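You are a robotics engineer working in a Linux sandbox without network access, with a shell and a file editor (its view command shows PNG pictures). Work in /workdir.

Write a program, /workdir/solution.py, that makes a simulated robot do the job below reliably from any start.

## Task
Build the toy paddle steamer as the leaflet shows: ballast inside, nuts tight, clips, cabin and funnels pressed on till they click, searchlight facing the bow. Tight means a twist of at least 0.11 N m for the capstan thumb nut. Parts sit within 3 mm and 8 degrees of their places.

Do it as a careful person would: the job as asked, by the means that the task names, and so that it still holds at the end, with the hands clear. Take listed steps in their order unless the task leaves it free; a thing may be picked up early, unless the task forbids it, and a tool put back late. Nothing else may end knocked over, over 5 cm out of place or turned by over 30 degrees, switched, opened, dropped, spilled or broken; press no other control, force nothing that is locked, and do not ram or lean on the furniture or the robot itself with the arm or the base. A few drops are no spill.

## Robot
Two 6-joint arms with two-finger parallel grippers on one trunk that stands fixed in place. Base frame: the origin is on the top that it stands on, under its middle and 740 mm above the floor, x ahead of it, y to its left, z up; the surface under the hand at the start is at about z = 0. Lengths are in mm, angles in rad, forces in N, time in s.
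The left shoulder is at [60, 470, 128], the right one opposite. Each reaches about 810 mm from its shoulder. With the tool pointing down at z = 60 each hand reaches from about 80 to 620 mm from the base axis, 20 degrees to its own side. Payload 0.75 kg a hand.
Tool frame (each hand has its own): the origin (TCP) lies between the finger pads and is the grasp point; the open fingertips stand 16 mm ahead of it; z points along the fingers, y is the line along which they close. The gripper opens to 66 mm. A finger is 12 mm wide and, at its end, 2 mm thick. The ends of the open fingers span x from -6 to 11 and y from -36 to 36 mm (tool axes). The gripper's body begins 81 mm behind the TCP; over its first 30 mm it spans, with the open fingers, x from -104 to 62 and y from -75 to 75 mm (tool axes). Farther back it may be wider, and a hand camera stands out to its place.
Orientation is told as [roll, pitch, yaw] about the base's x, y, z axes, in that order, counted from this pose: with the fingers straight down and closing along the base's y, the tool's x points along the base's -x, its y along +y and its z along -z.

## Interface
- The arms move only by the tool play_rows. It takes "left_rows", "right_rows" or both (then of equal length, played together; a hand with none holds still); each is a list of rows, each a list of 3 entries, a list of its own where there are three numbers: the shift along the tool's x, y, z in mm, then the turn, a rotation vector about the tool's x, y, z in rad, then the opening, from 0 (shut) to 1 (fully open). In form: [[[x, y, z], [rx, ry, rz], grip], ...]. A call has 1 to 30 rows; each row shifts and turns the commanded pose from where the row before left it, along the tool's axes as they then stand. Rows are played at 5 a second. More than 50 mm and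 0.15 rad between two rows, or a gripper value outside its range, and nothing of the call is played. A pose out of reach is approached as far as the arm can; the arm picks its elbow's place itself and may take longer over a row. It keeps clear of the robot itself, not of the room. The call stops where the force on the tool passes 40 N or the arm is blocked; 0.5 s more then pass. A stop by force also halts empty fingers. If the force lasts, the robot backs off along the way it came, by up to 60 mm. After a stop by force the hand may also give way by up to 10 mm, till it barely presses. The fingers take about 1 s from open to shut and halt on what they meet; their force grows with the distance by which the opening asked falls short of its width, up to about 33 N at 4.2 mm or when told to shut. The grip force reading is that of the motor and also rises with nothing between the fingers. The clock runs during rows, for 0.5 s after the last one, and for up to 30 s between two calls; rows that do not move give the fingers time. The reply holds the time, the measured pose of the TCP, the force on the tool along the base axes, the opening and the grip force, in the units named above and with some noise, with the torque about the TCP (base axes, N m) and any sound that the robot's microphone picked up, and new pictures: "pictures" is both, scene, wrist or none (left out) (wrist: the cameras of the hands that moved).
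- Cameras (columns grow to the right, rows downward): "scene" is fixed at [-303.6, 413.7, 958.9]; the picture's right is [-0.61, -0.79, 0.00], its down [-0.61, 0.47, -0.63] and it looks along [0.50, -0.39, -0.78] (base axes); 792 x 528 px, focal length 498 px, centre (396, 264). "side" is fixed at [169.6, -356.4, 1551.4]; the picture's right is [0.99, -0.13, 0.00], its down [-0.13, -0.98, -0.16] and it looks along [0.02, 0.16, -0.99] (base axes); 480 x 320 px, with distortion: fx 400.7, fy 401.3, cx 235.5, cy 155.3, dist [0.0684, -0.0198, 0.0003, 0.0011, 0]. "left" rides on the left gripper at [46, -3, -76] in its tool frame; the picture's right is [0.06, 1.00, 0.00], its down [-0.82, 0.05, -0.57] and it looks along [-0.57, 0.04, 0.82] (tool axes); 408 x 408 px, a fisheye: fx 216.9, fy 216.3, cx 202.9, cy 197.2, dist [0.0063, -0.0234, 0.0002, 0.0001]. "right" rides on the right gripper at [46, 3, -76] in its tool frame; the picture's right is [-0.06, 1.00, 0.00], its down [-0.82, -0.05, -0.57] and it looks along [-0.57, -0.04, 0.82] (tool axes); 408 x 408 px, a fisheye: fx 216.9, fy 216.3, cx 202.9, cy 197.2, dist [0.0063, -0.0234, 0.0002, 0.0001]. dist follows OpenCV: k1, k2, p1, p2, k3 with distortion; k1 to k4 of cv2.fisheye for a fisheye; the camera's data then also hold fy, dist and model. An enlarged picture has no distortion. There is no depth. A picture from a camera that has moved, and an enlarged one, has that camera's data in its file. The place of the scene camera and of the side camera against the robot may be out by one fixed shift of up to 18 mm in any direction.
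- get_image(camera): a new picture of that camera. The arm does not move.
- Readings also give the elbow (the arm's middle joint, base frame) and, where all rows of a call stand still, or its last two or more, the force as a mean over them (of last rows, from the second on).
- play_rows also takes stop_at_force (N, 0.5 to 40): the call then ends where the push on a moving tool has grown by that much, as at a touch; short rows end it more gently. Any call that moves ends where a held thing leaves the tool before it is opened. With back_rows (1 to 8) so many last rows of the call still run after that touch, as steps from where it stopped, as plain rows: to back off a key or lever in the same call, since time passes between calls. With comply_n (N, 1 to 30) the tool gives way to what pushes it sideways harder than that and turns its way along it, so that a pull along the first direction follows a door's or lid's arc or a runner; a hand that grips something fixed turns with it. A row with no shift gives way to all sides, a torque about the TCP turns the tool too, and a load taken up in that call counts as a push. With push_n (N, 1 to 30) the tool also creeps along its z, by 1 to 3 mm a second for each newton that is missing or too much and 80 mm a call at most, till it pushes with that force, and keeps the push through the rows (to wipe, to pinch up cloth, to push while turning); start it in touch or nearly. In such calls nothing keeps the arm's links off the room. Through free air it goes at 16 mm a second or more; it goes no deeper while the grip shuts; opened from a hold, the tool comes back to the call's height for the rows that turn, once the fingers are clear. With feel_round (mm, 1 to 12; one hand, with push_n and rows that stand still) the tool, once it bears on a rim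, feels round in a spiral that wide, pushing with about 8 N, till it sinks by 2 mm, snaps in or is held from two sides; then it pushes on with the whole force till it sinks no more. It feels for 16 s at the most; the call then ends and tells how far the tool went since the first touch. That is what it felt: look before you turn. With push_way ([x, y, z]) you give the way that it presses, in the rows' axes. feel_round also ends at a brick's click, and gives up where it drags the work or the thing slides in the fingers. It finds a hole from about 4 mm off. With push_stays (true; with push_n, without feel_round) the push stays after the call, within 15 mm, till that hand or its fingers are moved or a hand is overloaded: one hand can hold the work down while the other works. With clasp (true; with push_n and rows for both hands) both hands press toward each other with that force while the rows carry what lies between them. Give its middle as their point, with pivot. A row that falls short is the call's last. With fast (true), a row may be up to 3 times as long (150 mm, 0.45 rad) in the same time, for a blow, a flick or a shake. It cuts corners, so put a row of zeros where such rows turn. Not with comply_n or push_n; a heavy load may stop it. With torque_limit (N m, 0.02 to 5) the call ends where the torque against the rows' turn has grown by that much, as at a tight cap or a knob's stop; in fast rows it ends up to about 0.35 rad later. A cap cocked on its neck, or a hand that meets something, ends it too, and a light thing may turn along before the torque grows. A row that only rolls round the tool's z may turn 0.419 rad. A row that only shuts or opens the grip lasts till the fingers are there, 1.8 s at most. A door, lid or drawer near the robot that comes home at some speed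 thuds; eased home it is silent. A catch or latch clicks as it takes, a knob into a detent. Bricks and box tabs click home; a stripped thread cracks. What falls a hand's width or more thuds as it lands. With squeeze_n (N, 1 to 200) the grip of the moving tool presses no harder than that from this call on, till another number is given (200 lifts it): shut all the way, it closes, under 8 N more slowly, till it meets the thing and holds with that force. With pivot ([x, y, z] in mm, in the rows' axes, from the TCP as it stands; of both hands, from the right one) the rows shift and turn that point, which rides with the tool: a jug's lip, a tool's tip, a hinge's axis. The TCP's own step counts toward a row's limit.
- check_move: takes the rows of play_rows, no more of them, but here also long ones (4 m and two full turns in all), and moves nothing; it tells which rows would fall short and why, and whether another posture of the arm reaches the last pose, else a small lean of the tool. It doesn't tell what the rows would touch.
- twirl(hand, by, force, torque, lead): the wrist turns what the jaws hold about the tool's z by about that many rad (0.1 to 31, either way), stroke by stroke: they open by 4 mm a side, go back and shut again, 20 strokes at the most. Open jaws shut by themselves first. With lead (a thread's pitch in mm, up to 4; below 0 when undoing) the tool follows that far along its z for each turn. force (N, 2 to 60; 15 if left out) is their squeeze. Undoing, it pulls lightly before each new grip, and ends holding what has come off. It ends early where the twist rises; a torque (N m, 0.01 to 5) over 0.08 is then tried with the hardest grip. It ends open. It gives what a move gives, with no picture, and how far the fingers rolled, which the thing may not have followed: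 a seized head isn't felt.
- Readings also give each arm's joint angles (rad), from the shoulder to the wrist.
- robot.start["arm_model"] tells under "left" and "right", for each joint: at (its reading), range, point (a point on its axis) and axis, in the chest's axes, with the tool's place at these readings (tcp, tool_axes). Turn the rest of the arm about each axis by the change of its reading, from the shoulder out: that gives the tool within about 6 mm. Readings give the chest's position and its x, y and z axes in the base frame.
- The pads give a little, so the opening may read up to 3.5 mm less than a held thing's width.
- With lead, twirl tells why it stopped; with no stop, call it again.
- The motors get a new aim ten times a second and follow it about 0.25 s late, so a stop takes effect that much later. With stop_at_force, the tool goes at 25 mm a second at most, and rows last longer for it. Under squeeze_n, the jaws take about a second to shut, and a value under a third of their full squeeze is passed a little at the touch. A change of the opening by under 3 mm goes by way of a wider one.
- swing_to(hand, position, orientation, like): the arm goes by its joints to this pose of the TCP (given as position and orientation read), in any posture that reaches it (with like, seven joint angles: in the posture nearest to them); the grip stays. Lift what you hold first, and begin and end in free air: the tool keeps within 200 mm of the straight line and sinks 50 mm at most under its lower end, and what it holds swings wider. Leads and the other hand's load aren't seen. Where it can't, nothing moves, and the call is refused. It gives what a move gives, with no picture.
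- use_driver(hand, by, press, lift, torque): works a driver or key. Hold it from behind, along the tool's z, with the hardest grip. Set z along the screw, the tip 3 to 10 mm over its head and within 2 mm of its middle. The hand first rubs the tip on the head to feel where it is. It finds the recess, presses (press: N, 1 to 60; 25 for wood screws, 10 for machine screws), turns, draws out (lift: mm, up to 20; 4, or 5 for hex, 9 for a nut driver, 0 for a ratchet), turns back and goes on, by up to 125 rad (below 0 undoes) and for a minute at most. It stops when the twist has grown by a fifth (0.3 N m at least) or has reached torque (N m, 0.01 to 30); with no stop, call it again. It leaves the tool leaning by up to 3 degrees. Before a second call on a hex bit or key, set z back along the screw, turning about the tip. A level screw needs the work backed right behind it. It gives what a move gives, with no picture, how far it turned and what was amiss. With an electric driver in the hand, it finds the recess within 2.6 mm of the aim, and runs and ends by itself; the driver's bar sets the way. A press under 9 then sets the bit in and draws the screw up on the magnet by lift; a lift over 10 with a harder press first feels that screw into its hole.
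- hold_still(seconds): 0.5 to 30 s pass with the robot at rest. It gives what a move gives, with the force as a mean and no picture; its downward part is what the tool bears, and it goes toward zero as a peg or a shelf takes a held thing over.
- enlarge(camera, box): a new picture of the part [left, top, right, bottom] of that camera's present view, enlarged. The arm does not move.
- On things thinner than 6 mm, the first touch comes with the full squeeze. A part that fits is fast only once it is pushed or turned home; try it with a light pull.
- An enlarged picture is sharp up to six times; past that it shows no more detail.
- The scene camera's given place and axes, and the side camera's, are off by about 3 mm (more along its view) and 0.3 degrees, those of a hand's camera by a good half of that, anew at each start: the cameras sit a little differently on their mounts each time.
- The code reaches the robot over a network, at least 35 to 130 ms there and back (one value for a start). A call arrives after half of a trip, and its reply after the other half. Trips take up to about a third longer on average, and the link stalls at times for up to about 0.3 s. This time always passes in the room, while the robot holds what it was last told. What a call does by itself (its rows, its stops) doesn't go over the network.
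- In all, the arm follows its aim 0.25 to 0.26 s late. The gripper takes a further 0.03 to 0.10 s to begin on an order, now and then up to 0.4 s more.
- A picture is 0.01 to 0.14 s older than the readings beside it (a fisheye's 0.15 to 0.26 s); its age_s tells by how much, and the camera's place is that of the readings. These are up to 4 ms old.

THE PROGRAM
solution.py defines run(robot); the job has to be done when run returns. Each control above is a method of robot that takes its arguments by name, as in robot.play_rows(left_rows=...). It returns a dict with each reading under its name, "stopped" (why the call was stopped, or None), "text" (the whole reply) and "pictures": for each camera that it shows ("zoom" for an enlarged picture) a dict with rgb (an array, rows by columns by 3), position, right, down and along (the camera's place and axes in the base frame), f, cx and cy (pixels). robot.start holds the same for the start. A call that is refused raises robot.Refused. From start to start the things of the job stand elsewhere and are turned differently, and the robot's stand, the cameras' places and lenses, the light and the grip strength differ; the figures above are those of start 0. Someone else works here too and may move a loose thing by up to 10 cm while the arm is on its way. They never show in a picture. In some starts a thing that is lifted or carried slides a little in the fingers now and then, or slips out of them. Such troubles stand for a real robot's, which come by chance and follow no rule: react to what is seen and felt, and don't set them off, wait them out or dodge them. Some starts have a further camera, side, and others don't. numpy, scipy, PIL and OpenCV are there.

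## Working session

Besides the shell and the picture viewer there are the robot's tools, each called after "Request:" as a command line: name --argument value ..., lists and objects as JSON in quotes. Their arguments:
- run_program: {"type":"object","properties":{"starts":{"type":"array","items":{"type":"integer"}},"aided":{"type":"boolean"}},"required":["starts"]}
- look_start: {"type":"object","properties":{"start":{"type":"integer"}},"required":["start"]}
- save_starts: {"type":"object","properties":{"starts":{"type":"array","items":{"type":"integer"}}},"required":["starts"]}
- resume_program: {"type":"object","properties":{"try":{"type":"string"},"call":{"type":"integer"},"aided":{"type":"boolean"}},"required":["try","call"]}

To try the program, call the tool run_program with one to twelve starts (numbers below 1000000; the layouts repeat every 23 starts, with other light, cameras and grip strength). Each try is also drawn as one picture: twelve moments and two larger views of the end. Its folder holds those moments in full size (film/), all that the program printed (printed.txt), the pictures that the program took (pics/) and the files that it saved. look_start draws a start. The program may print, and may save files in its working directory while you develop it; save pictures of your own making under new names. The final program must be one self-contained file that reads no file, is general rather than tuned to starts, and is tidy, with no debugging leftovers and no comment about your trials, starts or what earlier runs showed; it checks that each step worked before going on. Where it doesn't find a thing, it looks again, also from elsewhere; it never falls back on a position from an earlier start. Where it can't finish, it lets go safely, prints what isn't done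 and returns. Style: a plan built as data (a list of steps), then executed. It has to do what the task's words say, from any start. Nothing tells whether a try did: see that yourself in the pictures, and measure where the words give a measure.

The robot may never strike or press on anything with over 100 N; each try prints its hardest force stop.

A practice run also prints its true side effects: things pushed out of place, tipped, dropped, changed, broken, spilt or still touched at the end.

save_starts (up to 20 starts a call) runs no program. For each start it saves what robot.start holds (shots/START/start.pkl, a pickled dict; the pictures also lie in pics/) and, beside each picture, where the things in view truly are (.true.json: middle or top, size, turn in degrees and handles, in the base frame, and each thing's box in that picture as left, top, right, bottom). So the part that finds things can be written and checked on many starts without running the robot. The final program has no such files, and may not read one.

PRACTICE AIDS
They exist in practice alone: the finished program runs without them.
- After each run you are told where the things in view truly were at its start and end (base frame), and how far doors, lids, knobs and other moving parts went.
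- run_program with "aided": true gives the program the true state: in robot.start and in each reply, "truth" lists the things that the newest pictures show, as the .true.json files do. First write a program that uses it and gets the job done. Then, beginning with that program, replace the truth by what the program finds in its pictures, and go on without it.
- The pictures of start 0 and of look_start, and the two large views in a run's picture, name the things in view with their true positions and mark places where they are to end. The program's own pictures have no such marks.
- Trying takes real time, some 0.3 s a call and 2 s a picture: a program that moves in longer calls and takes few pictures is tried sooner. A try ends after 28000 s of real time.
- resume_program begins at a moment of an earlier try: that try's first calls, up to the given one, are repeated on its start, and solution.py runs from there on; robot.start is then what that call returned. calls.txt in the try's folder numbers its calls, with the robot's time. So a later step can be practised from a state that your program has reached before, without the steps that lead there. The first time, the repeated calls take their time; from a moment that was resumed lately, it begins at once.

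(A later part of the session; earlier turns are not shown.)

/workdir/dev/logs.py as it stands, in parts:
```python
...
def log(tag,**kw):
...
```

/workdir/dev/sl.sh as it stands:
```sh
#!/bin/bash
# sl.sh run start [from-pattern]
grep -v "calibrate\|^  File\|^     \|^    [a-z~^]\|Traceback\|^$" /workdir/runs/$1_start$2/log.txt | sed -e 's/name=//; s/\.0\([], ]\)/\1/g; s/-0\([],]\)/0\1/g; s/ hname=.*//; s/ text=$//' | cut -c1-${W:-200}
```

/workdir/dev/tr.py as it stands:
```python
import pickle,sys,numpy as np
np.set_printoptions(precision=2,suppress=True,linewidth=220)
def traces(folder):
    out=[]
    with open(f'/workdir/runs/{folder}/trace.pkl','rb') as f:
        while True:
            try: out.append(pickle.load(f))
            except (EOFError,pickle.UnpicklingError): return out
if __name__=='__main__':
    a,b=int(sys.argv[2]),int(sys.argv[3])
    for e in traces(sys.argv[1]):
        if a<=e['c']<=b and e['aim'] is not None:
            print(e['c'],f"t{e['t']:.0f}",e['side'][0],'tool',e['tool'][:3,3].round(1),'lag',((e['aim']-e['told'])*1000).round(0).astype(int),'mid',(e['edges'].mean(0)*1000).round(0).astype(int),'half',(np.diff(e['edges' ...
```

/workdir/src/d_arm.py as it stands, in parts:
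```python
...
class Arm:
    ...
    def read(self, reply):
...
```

```bash
cd /workdir; python3 - <<'EOF'
import glob,re
rows={}
for f in sorted(glob.glob('runs/014_start*/log.txt')+glob.glob('runs/02[12]_start*/log.txt')):
    step=None;last=''
    L=open(f).read().splitlines()
    for i,l in enumerate(L):
        if l.startswith('=='): step=int(l.split()[2]);name=' '.join(l.split()[3:-6]);o=rows.setdefault((step,name),{}).setdefault(f[5:8]+'/'+f.split('start')[1].split('/')[0],[])
        if 'TEXT' in l and 'heard' in l and step is not None:
            nxt=next((x.split()[3] for x in L[i+1:] if x.startswith('#')),'end')
            o.append(l.split('heard: ')[1].split(' /')[0][:12]+'>'+nxt[:4])
for k,r in sorted(rows.items()):
    print(k,' | '.join(' '.join(o[:5]) or '-' for s,o in r.items())[:330])
EOF
```

```text
(0, 'paddle wheel') - | - | - | - | - | - | - | - | - | -
(1, 'ballast') - | - | - | - | - | - | - | - | - | -
(2, 'port clip') snap>pres pop>boat | snap>dip | snap>pres | snap>pres | snap>pres | snap>pres | snap>pres | snap>pres | snap>pres | snap>pres
(3, 'starboard clip') snap>pres | - | snap>dip | snap>pres | snap>pres | snap>pres | snap>pres | snap>pres | snap>pres | snap>pres
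(4, 'deck') - | - | - | - | - | - | - | - | - | - | - | - | - | - | - | -
(5, 'port life ring') - | - | - | - | - | - | - | - | -
(6, 'starboard life ring') - | - | - | - | - | - | - | -
(7, 'stern nut') - | - | - | - | - | - | - | - | - | - | - | -
(8, 'bow nut') - | - | - | - | - | - | - | - | -
(9, 'cabin') snap>pres | snap>pres | snap>pres | snap>pres | snap>pres
(10, 'port funnel') snap>dip | snap>pres | snap>pres pop>boat | snap>pres | snap>pres
(11, 'starboard funnel') snap>dip
(12, 'wheelhouse') - | - | snap>dip | - | -
(13, 'port crown') - | pop>dip | pop>loca | pop>dip
(14, 'starboard crown') -
(15, 'roof') - | - | snap>dip
(16, 'mast') pop>loca | - | -
(17, 'searchlight') snap>pres | pop>pres snap>boat | pop>pres snap>boat pop>pres snap>boat pop>pres
(18, 'basket') - | - | -
(19, 'pennant') - | - | -
(20, '') - | - | -
```

```bash
cd /workdir; cat > dev/tf.py <<'EOF'
import sys;sys.path.insert(0,'/workdir/dev')
from tr import *
a,b=int(sys.argv[2]),int(sys.argv[3]);prev=None
for e in traces(sys.argv[1]):
    if a<=e['c']<=b and e['aim'] is not None:
        if prev is not None and prev['side']==e['side']:
            print(e['c'],'dp',(e['tool']-prev['tool'])[:3,3].round(1),'lag',((e['aim']-e['told'])*1000).round().astype(int),'F',e['force'].round(1),'M',e['torque'],'w',e['width'])
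        else: print(e['c'],e['side'],e['told'],e['tool'][:3,3],'F',e['force'].round(1))
        prev=e
EOF
for x in "8 13" "10 13" "2 10"; do set -- $x; W=140 dev/sl.sh 022 $1 | awk "/== step $2/,/ seat /" | tail -9 | grep -v held; done
```

```text
#302 t1204 c793 mouth funnel support=0.87 seen=300 moved=[0.63,-0.99,0.07,0.01,0.01,0]
#304 t1207 c795 mouth funnel support=0.91 seen=211 moved=[-0.28,0.48,-0.06,0,0,0]
#305 t1212 c798 trim tries=2 miss=[0.03,-0.29,0,0.42,-0.35,0.13] above=3.3
   TEXT heard: pop
#306 t1214 c800 dip crown miss=[0.37,0.24,-6.75,-1.86,1.23,-0.01]
#307 t1216 c801 press newtons=2 left=2.26 force=[1.21,2.75,5.27] heard=heard: pop
#308 t1221 c806 boat support=0.78 moved=[0.44,-0.08,0.23,0,0,0]
#309 t1221 c807 seat crown support=0.96 paint=0.93 across=1.68 along=-1.53 turn=[0.07,1.45,0.21]
#310 t1315 c851 mouth funnel support=0.89 seen=271 moved=[-0.17,-1.08,0.12,0.01,0,0]
#312 t1321 c855 mouth funnel support=0.97 seen=166 moved=[0.03,-0.08,0.12,0,0,0]
#313 t1331 c861 trim tries=5 miss=[-0.26,-0.02,0,-0.27,0.23,0.17] above=4.15
   TEXT heard: pop
#314 t1333 c863 dip crown miss=[0.17,-0.14,-7.79,-0.97,0.36,-0.16]
#315 t1335 c864 press newtons=2 left=1.66 force=[-2.7,-5.28,-1.38] heard=heard: pop
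#316 t1341 c869 boat support=0.86 moved=[-0.45,-0.72,-0.83,0,0.01,0]
#317 t1341 c870 seat crown support=0.97 paint=0.82 across=0.43 along=-3.14 turn=[-0.63,0.09,-0.18]
#254 t1094 c718 mouth cabin support=0.9 seen=178 moved=[0.61,-0.17,0.33,0,-0.01,0]
#255 t1110 c728 trim tries=9 miss=[0.1,0.28,0,-0.28,0.12,0.03] above=2.7
#256 t1112 c730 dip funnel miss=[0.84,0.68,-1.79,0.2,0.15,-0.11]
#257 t1115 c732 dip funnel miss=[0.87,0.38,-8.34,-0.34,0.58,-0.11]
   TEXT heard: snap
#258 t1117 c733 press newtons=8 left=0.21 force=[1.41,2.02,10.9] heard=heard: snap
   TEXT heard: pop
#259 t1124 c738 boat support=0.86 moved=[0.47,0.19,-0.25,0,-0.01,0]
#260 t1124 c739 seat funnel support=0.92 paint=0.8 across=0.22 along=-0.65 turn=[0.1,-0.53,1.75]
```

```bash
cd /workdir; python3 dev/tf.py 022_start8 798 805; python3 dev/tf.py 022_start10 861 868; python3 dev/tf.py 022_start2 729 738;  python3 dev/lg.py 022_start8 304 306 022_start10 312 314 w=1400
```

```text
798 right [0.9  0.12 1.64 0.05 1.21 0.05] [ 282.43 -180.72  177.69] F [2.2 3.  2.1]
799 dp [  0.6   0.9 -10.1] lag [ -8  46   4   7   2 -19] F [-2.1 -3.1  6.4] M [0.12, -0.08, 0.03] w 22.4
801 dp [ 0.  -0.2  0. ] lag [ -7  29   7   4   3 -21] F [1.2 2.8 5.3] M [0.07, -0.11, 0.04] w 22.4
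802 dp [-0.1 -0.   0.1] lag [ -8  21   4   4   2 -20] F [-0.7  1.4  0.9] M [0.07, -0.14, 0.01] w 22.4
803 dp [ 0.7 -0.4 -0. ] lag [ -8  21   4   9   3 -20] F [1.8 2.  0.7] M [0.09, -0.07, 0.02] w 36.5
804 dp [-0.1 -1.6 39.2] lag [ -6   8  -8   4   7 -18] F [ 0.9  0.2 -4.2] M [0.18, -0.1, 0.02] w 36.5
805 dp [-0.1 -0.   0.8] lag [ -5  11  -9   3   9 -18] F [ 1.6  1.7 -2.6] M [-0.01, 0.03, 0.03] w 65.9
861 right [ 1.13  0.76  0.73 -0.07  1.47 -0.03] [309.39  12.85 179.74] F [ 0.5  0.7 -0.6]
862 dp [  0.3   0.7 -12. ] lag [-2 10  9  6 -3  2] F [-3.1 -6.6  2.5] M [0.16, 0.07, 0.01] w 22.0
864 dp [0.6 1.1 0.5] lag [ -1 -10   7   4  -5   2] F [-2.7 -5.3 -1.4] M [0.05, -0.02, -0.01] w 22.0
865 dp [0.3 1.2 3.3] lag [ -1 -15   4   4  -6   2] F [-2.2 -4.6 -1.8] M [-0.13, 0.0, -0.04] w 22.0
866 dp [0.6 0.9 0.2] lag [ -2 -15   3   6   1   1] F [0.8 2.6 0.8] M [-0.11, 0.13, 0.01] w 36.2
867 dp [ 1.4  1.8 40.7] lag [-2  2  4  7  0  5] F [ -6.3 -12.9  -5.2] M [0.2, -0.02, 0.02] w 36.2
868 dp [ 0.3  0.6 -0. ] lag [ -1  -7  19   5 -10   6] F [ -6.4 -13.3  -5.6] M [0.1, -0.13, -0.02] w 65.9
729 right [0.96 0.83 0.71 0.01 1.41 0.04] [387.23 -14.22 146.22] F [-0.5 -0.2  5.1]
731 dp [ 0.7  0.4 -6.6] lag [-3 -4  9  9 -5  3] F [0.2 1.4 2.1] M [-0.19, 0.09, 0.01] w 16.5
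733 dp [-0.8 -0.9 -3.5] lag [-3 14 16 12  2  5] F [ 1.4  2.  10.9] M [-0.07, 0.0, 0.01] w 16.5
734 dp [ 0.1 -0.2  0.1] lag [ -3 -22   9  12  -1   5] F [4.6 5.8 2. ] M [0.04, -0.04, 0.01] w 16.5
735 dp [-0.1 -0.1  0. ] lag [ -3 -23  11  12  -4   5] F [3.8 5.4 1.1] M [0.13, -0.05, 0.01] w 28.6
736 dp [-0.5 -1.  50.9] lag [-2 -4  8 11 -7  5] F [ -8.1 -12.1  -5.3] M [0.15, -0.09, -0.04] w 28.6
737 dp [0.1 0.3 0.2] lag [ -2  -6  13  11 -10   5] F [ -8.4 -12.1  -5.1] M [0.11, -0.08, -0.01] w 65.8
```

View /workdir/pics/m.png

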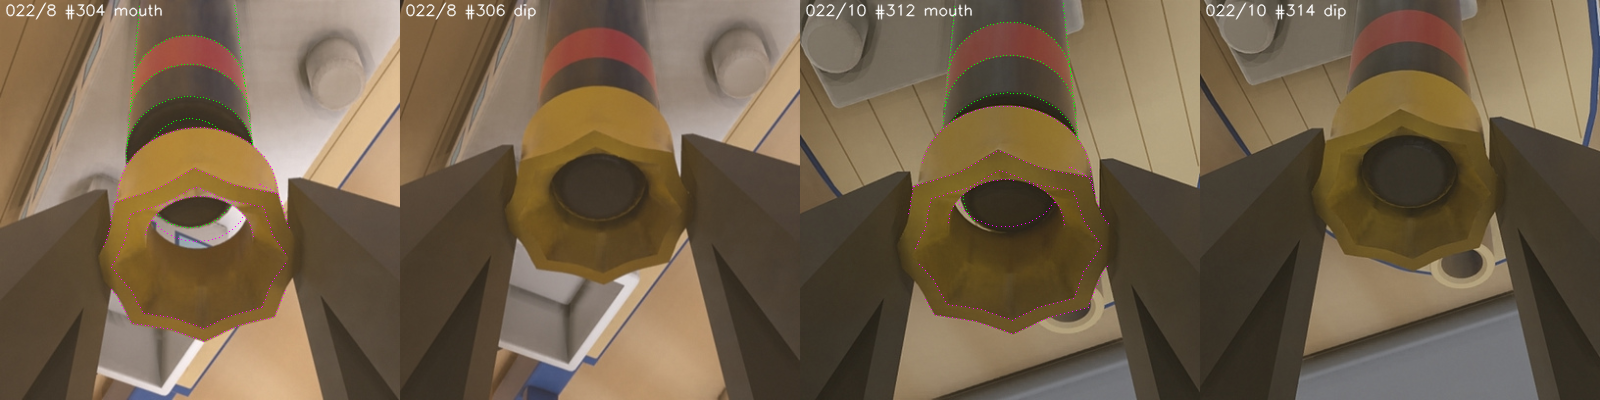

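```bash
cd /workdir && wc -l src/*.py && tar czf bak/src_023.tgz src dev && cat src/j_plan.py
```

```text
   215 src/a_geometry.py
   178 src/b_models.py
   369 src/c_vision.py
   311 src/d_arm.py
   121 src/e_search.py
   251 src/f_bench.py
    64 src/g_survey.py
   311 src/h_job.py
   383 src/i_build.py
    33 src/j_plan.py
  2236 total


# ---------------------------------------------------------------- the leaflet

SEARCH = [(0, 0), (0.9, 0), (-0.9, 0), (0, 0.8), (0, -0.8), (1.7, 0), (-1.7, 0)]   # mm along the tool's x and y
PITCH, THREAD_LENGTH = 1.0, 6.7   # mm that a nut sinks in a turn, and in all
STROKE, LIGHT_STROKES = 2.7, 6    # the wrist turns a nut from minus to plus this many rad, so many times
SQUEEZE, TIGHT = 22, 0.16         # N on a nut, and the twist to be felt in N m, well over the 0.11 asked for

# Each part goes on an earlier one: its seat in that one's frame, how deep they engage, and how it is made fast.
Step = collections.namedtuple("Step", "label name on seat depth finish")
PLAN = [
    Step("paddle wheel", "paddle wheel", "hull", at(-135.5, 0, 7), 11, "lay"),
    Step("ballast", "ballast", "hull", at(15, 0, 8), 4, "lay"),
    Step("port clip", "clip", "hull", at(-135.5, 47, 31.3), 11.3, "click"),
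    Step("starboard clip", "clip", "hull", at(-135.5, -47, 31.3), 11.3, "click"),
    Step("deck", "deck", "hull", at(39, 0, 40), 17.4, "lay"),
    Step("port life ring", "life ring", "deck", at(-109, 35, 4), 11.8, "lay"),
    Step("starboard life ring", "life ring", "deck", at(-109, -35, 4), 11.8, "lay"),
    Step("stern nut", "nut", "hull", at(-68.2, 0, 44), 13.6, "screw"),
    Step("bow nut", "nut", "hull", at(98.3, 0, 44), 13.6, "screw"),
    Step("cabin", "cabin", "deck", at(-28.8, 0, 4), 11, "click"),
    Step("port funnel", "funnel", "cabin", at(36, 17, 34), 12, "click"),
    Step("starboard funnel", "funnel", "cabin", at(36, -17, 34), 12, "click"),
    Step("wheelhouse", "wheelhouse", "cabin", at(-28, 0, 34), 8, "lay"),
    Step("port crown", "crown", "port funnel", at(z=66), 9, "lay"),
    Step("starboard crown", "crown", "starboard funnel", at(z=66), 9, "lay"),
    Step("roof", "roof", "wheelhouse", at(z=22), 6, "lay"),
    Step("mast", "mast", "deck", at(107, 0, 4), 17, "lay"),
    Step("searchlight", "searchlight", "roof", at(z=11), 10, "click"),
    Step("basket", "basket", "mast", at(z=50), 54, "lay"),
    Step("pennant", "pennant", "mast", at(z=82), 22, "lay"),
]
```

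```bash
cd /workdir && cat src/i_build.py
```

```text
class Builder(Workplace):
    """Takes parts, carries them over and fits them."""

    def __init__(self, robot):
        super().__init__(robot)
        self.fitted = {"hull": self.hull}

    def seat_of(self, step):
        return self.fitted[step.on].T @ step.seat

    # -- choosing grips

    @staticmethod
    def pick_rise(name):
        return max(MESHES[name].points[:, 2].max() - KINDS[name].height + 40, 90 if name == "deck" else 55)

    def pairings(self, name, take, give):
        """The cheapest way to combine costs by lean and yaw of taking a part and of giving it: cost, lean, yaw."""
        kind = KINDS[name]
        period = 2 * PI / kind.order if kind.order and name != "crown" else 1e-4
        alike = np.abs(wrap(kind.yaws[:, None] - kind.yaws, period)) < 0.01
        total = take + np.where(alike, give[:, None], np.inf).min(axis=2)
        lean, yaw = np.unravel_index(np.argmin(total), total.shape)
        return total[lean, yaw], LEANS[lean], kind.yaws[yaw]

    def plan(self, step, things):
        """Which of these parts to take, with which arm and grip, and where to set it down if it has to change hands."""
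        bench, name, rise = self.bench, step.name, self.pick_rise(step.name)
        give = {arm: bench.grasp_costs(arm, name, lifted(self.seat_of(step), 2), step.depth + 25, things) for arm in self.arms}
        if step.finish == "screw":
            for costs in give.values():
                costs[1:] = np.inf
        take = {(thing, arm): bench.grasp_costs(arm, name, thing.T, rise, [thing]) for thing in things for arm in self.arms}
        ways = [(*self.pairings(name, costs, give[arm]), thing, arm, None) for (thing, arm), costs in take.items()]
        best = min(ways, key=lambda way: way[0])
        detour = 8.0 + 6 * (name in ("mast", "funnel", "deck"))
        last = min(self.arms, key=lambda arm: give[arm].min())
        (thing, first), costs = min(take.items(), key=lambda item: item[1].min())
        if best[0] > costs.min() + give[last].min() + detour:
            for poses in bench.relay_spots(thing, (first, last)):
                for T in poses:
                    there = {arm: bench.grasp_costs(arm, name, T, rise, [thing]) for arm in {first, last}}
                    cost, lean, turn = self.pairings(name, costs, there[first])
                    ways.append((cost + self.pairings(name, there[last], give[last])[0] + detour, lean, turn, thing, first, T))
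                best = min(ways, key=lambda way: way[0])
                if best[0] < costs.min() + give[last].min() + detour + 3:
                    break
        cost, lean, yaw, thing, arm, relay = best
        log("plan", name=name, cost=cost, lean=lean / DEG, yaw=yaw / DEG, side=arm.side, at=thing.T[:3, 3], relay=None if relay is None else relay[:3, 3])  # dev
        if cost > 150:
            raise Trouble(f"no grip on the {name} has room")
        return thing, arm, grasp_pose(name, yaw, lean), relay

    def best_seat(self, seat, rise):
        """Of the look-alike poses on a seat, the turn at which the held part is best let down."""
        turns = variants(self.held.name)
        tools = lifted(seat, 2) @ turns @ inv(self.in_hand)
        costs = self.bench.costs(self.holder, tools, roomy_opening(self.held.name), rise)
        if costs.min() > 150:
            raise Trouble(f"the {self.held.name} cannot be brought there as it is held")
        return turns[np.argmin(costs)]

    # -- taking and setting down

    def take(self, step):
        """Pick up a part for this step. Returns where it has to be set down, if it has to."""
        if not self.bench.likeliest(step.name):
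            self.find_again(step.name)
        things = self.bench.likeliest(step.name)
        if not things:
            raise Trouble(f"no {step.name} has been found")
        for _ in range(4):
            thing, arm, grasp, relay = self.plan(step, things)
            planned, arm.opening = thing.T, 1.0
            self.travel(arm, arm.chain.solve(lifted(planned @ grasp, self.pick_rise(step.name))))
            self.locate(arm, thing)
            change = gap(planned, thing.T)
            if norm(change[:3]) < 8 and norm(change[3:]) < 5 * DEG:
                break
            things = [thing]
        arm.opening = roomy_opening(step.name) / FULL_OPENING
        arm.settle(lifted(thing.T @ grasp, self.pick_rise(step.name) - 25), within=2.5, speed=120, tries=2)
        arm.settle(lifted(thing.T @ grasp, 6), within=2.0, speed=80, tries=2)
        close = arm.look(apply(thing.T, thing.mesh.points))
        found = self.refine(close, step.name, thing.T, close.fingers + self.bench.screens([thing]))
        log("close", view=close, name=step.name, T=found.T, score=found.score, moved=gap(thing.T, found.T), tool=arm.tool)  # dev
        if found.score < 0.4:
            arm.rise(self.pick_rise(step.name))
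            raise Missing(thing)
        thing.T = found.T
        arm.settle(thing.T @ grasp, within=1.0)
        before = arm.tool  # dev
        arm.grip(0)
        in_hand = inv(arm.tool) @ thing.T
        log("grip", name=step.name, width=arm.width, miss=gap(thing.T @ grasp, before), shift=gap(before, arm.tool), text=arm.reply["text"][:0])  # dev
        if abs(arm.width - KINDS[step.name].width + 1) > 4.5:
            self.let_go(arm, self.pick_rise(step.name))
            raise Missing(thing)
        in_hand[1, 3] -= apply(in_hand, [KINDS[step.name].x, 0, KINDS[step.name].height])[1]
        self.held, self.holder, self.in_hand = thing, arm, in_hand
        self.bench.things.remove(thing)
        arm.rise(40)
        self.check_hold()
        return relay

    def let_go(self, arm, rise, opening=FULL_OPENING):
        arm.ease()
        arm.grip(opening)
        self.held = self.holder = None
        arm.rise(rise)

    def set_down(self, spot):
        arm, thing = self.holder, self.held
        spot = spot @ self.best_seat(spot, 40)
        self.travel(arm, arm.chain.solve(lifted(spot, 40) @ inv(self.in_hand)))
        self.see_held(arm.look(apply(arm.tool @ self.in_hand, thing.mesh.points)))
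        arm.settle(lifted(spot, 7) @ inv(self.in_hand), within=2.0)
        self.check_hold()
        foot = (arm.tool @ self.in_hand)[:3, 3]
        arm.dip(foot, foot[2] - spot[2, 3] + 5)
        log("down", name=thing.name, z=(arm.tool @ self.in_hand)[2, 3] - spot[2, 3])  # dev
        thing.T = levelled(arm.tool @ self.in_hand, spot[2, 3])
        self.bench.things.append(thing)
        self.let_go(arm, self.pick_rise(thing.name), min(roomy_opening(thing.name) + 6, FULL_OPENING))

    def put_aside(self):
        """Set the held part down on the nearest free place."""
        arm, tools = self.holder, variants(self.held.name) @ inv(self.in_hand)
        self.held.T = arm.tool @ self.in_hand
        spots = [T for poses in self.bench.relay_spots(self.held, [arm]) for T in poses]
        if not spots:
            raise Trouble(f"there is no free place for the {self.held.name}")
        costs = [self.bench.costs(arm, lifted(T, 2) @ tools, roomy_opening(self.held.name), 40).min() for T in spots]
        self.set_down(spots[np.argmin(costs)])

    # -- fitting

    def approach(self, step):
        """Carry the held part over its seat, wherever the boat now stands. Returns its pose where they will meet."""
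        arm, rise = self.holder, step.depth + 25
        for _ in range(4):
            seat = self.seat_of(step)
            turn = self.best_seat(seat, rise)
            seen = step.name == "deck" and self.peek_at_boat(arm, lifted(seat @ turn, rise) @ inv(self.in_hand))
            self.travel(arm, arm.chain.solve(lifted(self.seat_of(step) @ turn, rise) @ inv(self.in_hand)))
            if not (seen if step.name == "deck" else self.see_boat(arm)):
                self.find_boat()
            elif norm(gap(seat, self.seat_of(step))[:3]) < 10:
                return self.seat_of(step) @ turn @ at(z=step.depth), turn
        raise Trouble("the boat cannot be made out from above")

    def see_mouth(self, step, mouth, turn, spread):
        """Measure the held part and the one it goes on in one picture. Returns the better pose where they will meet."""
        arm, mesh = self.holder, self.held.mesh
        view = arm.look(np.r_[apply(arm.tool @ self.in_hand, mesh.points), apply(lifted(mouth, -step.depth), mesh.points)], 8)
        self.see_held(view)
        parents = [self.fitted[step.on]] + [self.fitted.get("deck")] * (step.finish == "screw")
        back = inv(parents[0].place @ step.seat @ turn @ at(z=step.depth))
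        tilt = 2.5 if step.on == "mast" else 0.3
        fit = Fit([view], [(parent.mesh, back @ parent.place) for parent in parents], mouth, firmness(spread, 0.5, tilt, 0.7),
                  screens=view.fingers + self.held_body() + self.bench.screens(parents), reach=(2.5 * spread, 1.5, 1, 0.6, 0.4))
        log("mouth", view=view, name=parents[0].name, T=fit.T @ back @ parents[0].place, support=fit.support, seen=fit.seen, moved=gap(mouth, fit.T), held=self.held_body()[0][1], hname=self.held.name)  # dev
        return fit.T if fit.support > 0.4 else mouth

    def trim(self, mouth):
        """Correct the wrist until the part, let down by the shoulder, would meet the mouth squarely."""
        arm = self.holder
        arm.relax()
        for _ in range(10):
            part = arm.tool @ self.in_hand
            miss = gap(part, mouth)
            miss[:3] += arm.way_down(part[:3, 3])[0] * miss[2]
            if max(norm(miss[:2]), abs(miss[5]) * self.held.mesh.radius) < 0.4 + 0.04 * _:
                break
            arm.nudge(part[:3, 3], 0.6 * miss[[0, 1, 5]])
        log("trim", tries=_, miss=miss * [1, 1, 1, 57.3, 57.3, 57.3], above=part[2, 3] - mouth[2, 3])  # dev

    def sunk(self, mouth):
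        """How far the held part has gone in."""
        self.check_hold()
        return mouth[2, 3] - (self.holder.tool @ self.in_hand)[2, 3]

    def clicked(self):
        return "snap" in self.holder.heard or "click" in self.holder.heard

    def enter(self, step, mouth):
        """Start the held part on its peg or in its hole. Returns whether it went in."""
        arm, bite, hover = self.holder, min(step.depth, 8), max(-self.sunk(mouth), 0)
        point, play = mouth[:3, 3], min(2.5 / self.held.mesh.radius, 0.15)
        for action in (lambda: arm.dip(point + hover * UP, hover + bite + 2, hover + 2), lambda: arm.wiggle(point, play),
                       lambda: arm.press(point, 2.0) or arm.wiggle(point, play)):
            action()
            miss = gap(mouth, arm.tool @ self.in_hand)  # dev
            log("dip", name=step.name, miss=np.r_[miss[:3] @ levelled(arm.tool @ pose(axes=DOWNWARD))[:3, :3], miss[3:] / DEG], view=arm.look(apply(mouth, self.held.mesh.points), 10))  # dev
            if self.sunk(mouth) > bite / 2 or self.clicked() or step.name == "ballast":
                return True
        return False

    def push_home(self, step, mouth):
        """Bring the started part down to its seat. Returns whether it got there."""
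        arm, left = self.holder, step.depth - self.sunk(mouth)
        if left > 4 and step.finish != "screw" and not self.clicked():
            arm.line(pose((arm.tool @ self.in_hand)[:3, 3] - left * UP, mouth[:3, :3]) @ inv(self.in_hand), speed=40, free=False)
        for newtons in (8, 14, 20, 26) if step.finish == "click" else (2, 4):
            point = apply(arm.tool @ self.in_hand, [0, 0, KINDS[step.name].height])
            arm.press(point, 3 if self.clicked() else newtons)
            left = step.depth - self.sunk(mouth)
            log("press", newtons=newtons, left=left, force=arm.force, heard=arm.heard)  # dev
            if left < -5 and not self.clicked():
                return False
            if self.clicked() or step.finish == "screw" or (step.finish == "lay" and left < 3):
                return True
            if newtons > 8 or step.finish == "lay":
                arm.wiggle(point, min(1.0 / self.held.mesh.radius, 0.08))
        return self.clicked() or (step.finish == "lay" and self.sunk(mouth) > min(step.depth / 2, step.depth - 3))

    def fit(self, step):
        """Fit the held part, trying round about if it lands on a rim, and let go of it."""
        arm, thing = self.holder, self.held
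        for x, y in SEARCH:
            mouth, turn = self.approach(step)
            mouth = self.see_mouth(step, mouth, turn, 1.5)
            arm.settle(lifted(levelled(mouth), 5) @ inv(self.in_hand), within=1.8)
            self.check_hold()
            mouth, arm.heard = levelled(self.see_mouth(step, mouth, turn, 0.8)), ""
            self.trim(pose(mouth[:3, 3] + levelled(arm.tool @ pose(axes=DOWNWARD))[:3, :3] @ [x, y, 0], mouth[:3, :3]))
            if self.enter(step, mouth) and self.push_home(step, mouth):
                break
            arm.ease()
            arm.rise(self.sunk(mouth) + 20)
        else:
            raise Trouble(f"the {step.name} does not go on")
        place = self.fitted[step.on].place @ step.seat
        thing.place = nearest_variant(step.name, place @ turn, place)
        thing.T = self.hull.T @ thing.place
        self.bench.things.append(thing)
        self.fitted[step.label] = thing
        if step.finish == "screw":
            self.held = self.holder = None
        else:
            self.let_go(arm, self.pick_rise(step.name) - 15, roomy_opening(step.name))
        return arm

    # -- screwing

    def see_nut(self, arm, nut, height):
        """Where the foot of a started nut is, so high above its seat; None if it does not show there."""
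        guess = lifted(nut.T, height)
        view = arm.look(apply(guess, nut.mesh.points), 10)
        fit = max((Fit([view], alone(nut.mesh), guess @ at(x, y), firmness(3, 0.4, 0.3, 10), screens=view.fingers, reach=(2, 1.2, 0.8, 0.5))
                   for x, y in np.r_[[[0, 0]], circle(2, 6)]), key=lambda fit: fit.support)
        log("nut", view=view, name="nut", T=fit.T, support=fit.support, moved=gap(guess, fit.T)[:3], tool=arm.tool)  # dev
        return fit.T[:3, 3] if fit.support > 0.6 else None

    def regrip(self, arm, nut, height, squeeze):
        """Open, turn the wrist back, and grip the nut squarely where it now stands, so high above its seat."""
        arm.ease()
        arm.grip(roomy_opening("nut"))
        self.move_boat(pose(np.r_[arm.tool[:2, 3] - nut.T[:2, 3], 0]) @ self.hull.T)
        arm.roll(-STROKE - arm.aim[5])
        grasp = at(yaw=yaw_of(arm.tool @ pose(axes=DOWNWARD))) @ grasp_pose("nut", 0, 0)
        for _ in range(3):
            self.see_boat(arm)
            foot = self.see_nut(arm, nut, height)
            arm.settle(pose(nut.T[:3, 3] + height * UP if foot is None else foot) @ grasp, within=1.0)
            arm.grip(0, squeeze_n=squeeze)
            if abs(arm.width - KINDS["nut"].width + 1) < 4.5:
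                return
            self.let_go(arm, 40, roomy_opening("nut"))
            self.find_boat()
            self.travel(arm, arm.chain.solve(pose(nut.T[:3, 3] + 30 * UP) @ grasp))
        raise Missing(nut)

    def screw_down(self, arm, nut):
        """Run a nut most of the way down in light strokes; then feel for its seat and tighten it, pressing the boat down."""
        idle, twists, squeeze = [], [], SQUEEZE
        for stroke in range(LIGHT_STROKES + 7):
            height = max(THREAD_LENGTH - stroke * STROKE / PI * PITCH, 0.3)
            self.regrip(arm, nut, height, 6 if stroke < LIGHT_STROKES else squeeze)
            if stroke < LIGHT_STROKES:
                arm.dip(arm.tool[:3, 3], 1.0, rest=1)
                arm.roll(STROKE - arm.aim[5])
                idle.append(arm.twist)
                log("stroke", twist=arm.twist, z=arm.tool[2, 3], width=arm.width)  # dev
                continue
            arm.press(arm.tool[:3, 3], 10)
            while arm.aim[5] < STROKE:
                arm.roll(0.1 if twists and twists[-1] > 0.07 else 0.2, rest=1)
                twists.append(arm.twist - np.median(idle))
                if sum(twist > TIGHT for twist in twists[-5:]) >= 3:
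                    log("tight", friction=np.median(idle), stroke=stroke, twists=twists[-12:], z=arm.tool[2, 3], heard=arm.heard)  # dev
                    return
                if len(twists) > 8 and np.median(twists[-8:]) > 0.08:
                    twists, squeeze = [], squeeze + 5
                    break
            log("loose", friction=np.median(idle), twists=twists[-27:], z=arm.tool[2, 3])  # dev
        raise Trouble("the nut does not get tight")

    def tighten(self, arm, nut):
        try:
            self.screw_down(arm, nut)
        finally:
            arm.ease()
            arm.grip(roomy_opening("nut"), squeeze_n=200)
            arm.rise(self.pick_rise("nut") - 15)

    # -- checking and carrying on

    def sight_seat(self, arm, thing):
        """Whether a fitted part shows at its place, and the thing that the picture shows there."""
        if not self.see_boat(arm):
            q = arm.q
            self.find_boat()
            self.travel(arm, arm.chain.solve(lifted(arm.chain.forward(q), 20), q))
            self.see_boat(arm)
        view = arm.look(apply(thing.T, thing.mesh.points), 12)
        screens = view.fingers + self.bench.screens([thing])
        fit = Fit([view], alone(thing.mesh), thing.T, firmness(2, 3, 3, 5), screens=screens, reach=(4, 2.5, 1.5, 1, 0.6))
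        shift, turn = apply(fit.T, thing.mesh.middle) - thing.middle, gap(thing.T, fit.T)[3:]
        sight = unit(thing.middle - view.T[:3, 3])
        paint, _ = paint_match(view, thing.mesh, fit.T, screens)
        log("seat", view=view, name=thing.name, T=fit.T, support=fit.support, paint=paint, across=norm(np.cross(shift, sight)), along=shift @ sight, turn=turn / DEG)  # dev
        shown = fit.support > 0.55 and paint > 0.3
        square = thing.name == "nut" or norm(turn) < 8 * DEG
        return (shown and square and norm(np.cross(shift, sight)) < 2.5 and abs(shift @ sight) < 8), fit.T

    def check_seat(self, arm, step):
        """See that the part sits, from a second side too if in doubt. If it does not, it counts as loose again."""
        thing = self.fitted[step.label]
        arm.grip(FULL_OPENING)
        seated, T = self.sight_seat(arm, thing)
        for _ in range(2):
            options, leans = self.bench.viewpoints(arm, thing.middle, 170, (0, 20, -20))
            if not seated and len(options):
                self.travel(arm, options[np.argmin(np.abs(np.abs(options[:, 5] - arm.q[5]) - 2) - leans)])
                seated, T = self.sight_seat(arm, thing)
        if not seated and step.finish == "lay":
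            del self.fitted[step.label]
            thing.T, thing.place = T, None
            raise Trouble(f"the {step.label} does not sit")

    def recover(self, step, trouble):
        """After a mishap, get back to empty hands and a known place of the part."""
        log("trouble", what=repr(trouble))  # dev
        if isinstance(trouble, Missing):
            self.bench.things.remove(trouble.thing)
            self.fitted.pop(step.label, None)
            self.find_again(step.name, trouble.thing.middle)
        elif self.held:
            arm = self.holder
            arm.ease()
            where = apply(arm.tool @ self.in_hand, self.held.mesh.middle)
            arm.rise(30)
            try:
                self.check_hold()
                self.put_aside()
            except Lost:
                self.let_go(arm, 20)
                self.find_again(step.name, where)
        else:
            for arm in self.arms:
                if arm.tool[2, 3] < 200:
                    arm.rise(30)

    def do(self, step):
        """Carry out a step of the plan, beginning anew after a mishap."""
        for _ in range(8):
            try:
                relay = self.take(step)
                if relay is not None:
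                    self.set_down(relay)
                    continue
                arm = self.fit(step)
                if step.finish == "screw":
                    self.tighten(arm, self.fitted[step.label])
                return self.check_seat(arm, step)
            except Trouble as trouble:
                if step.label in self.fitted and not isinstance(trouble, Missing):
                    raise
                self.recover(step, trouble)
        raise Trouble(f"the {step.label} cannot be brought to its place")
```

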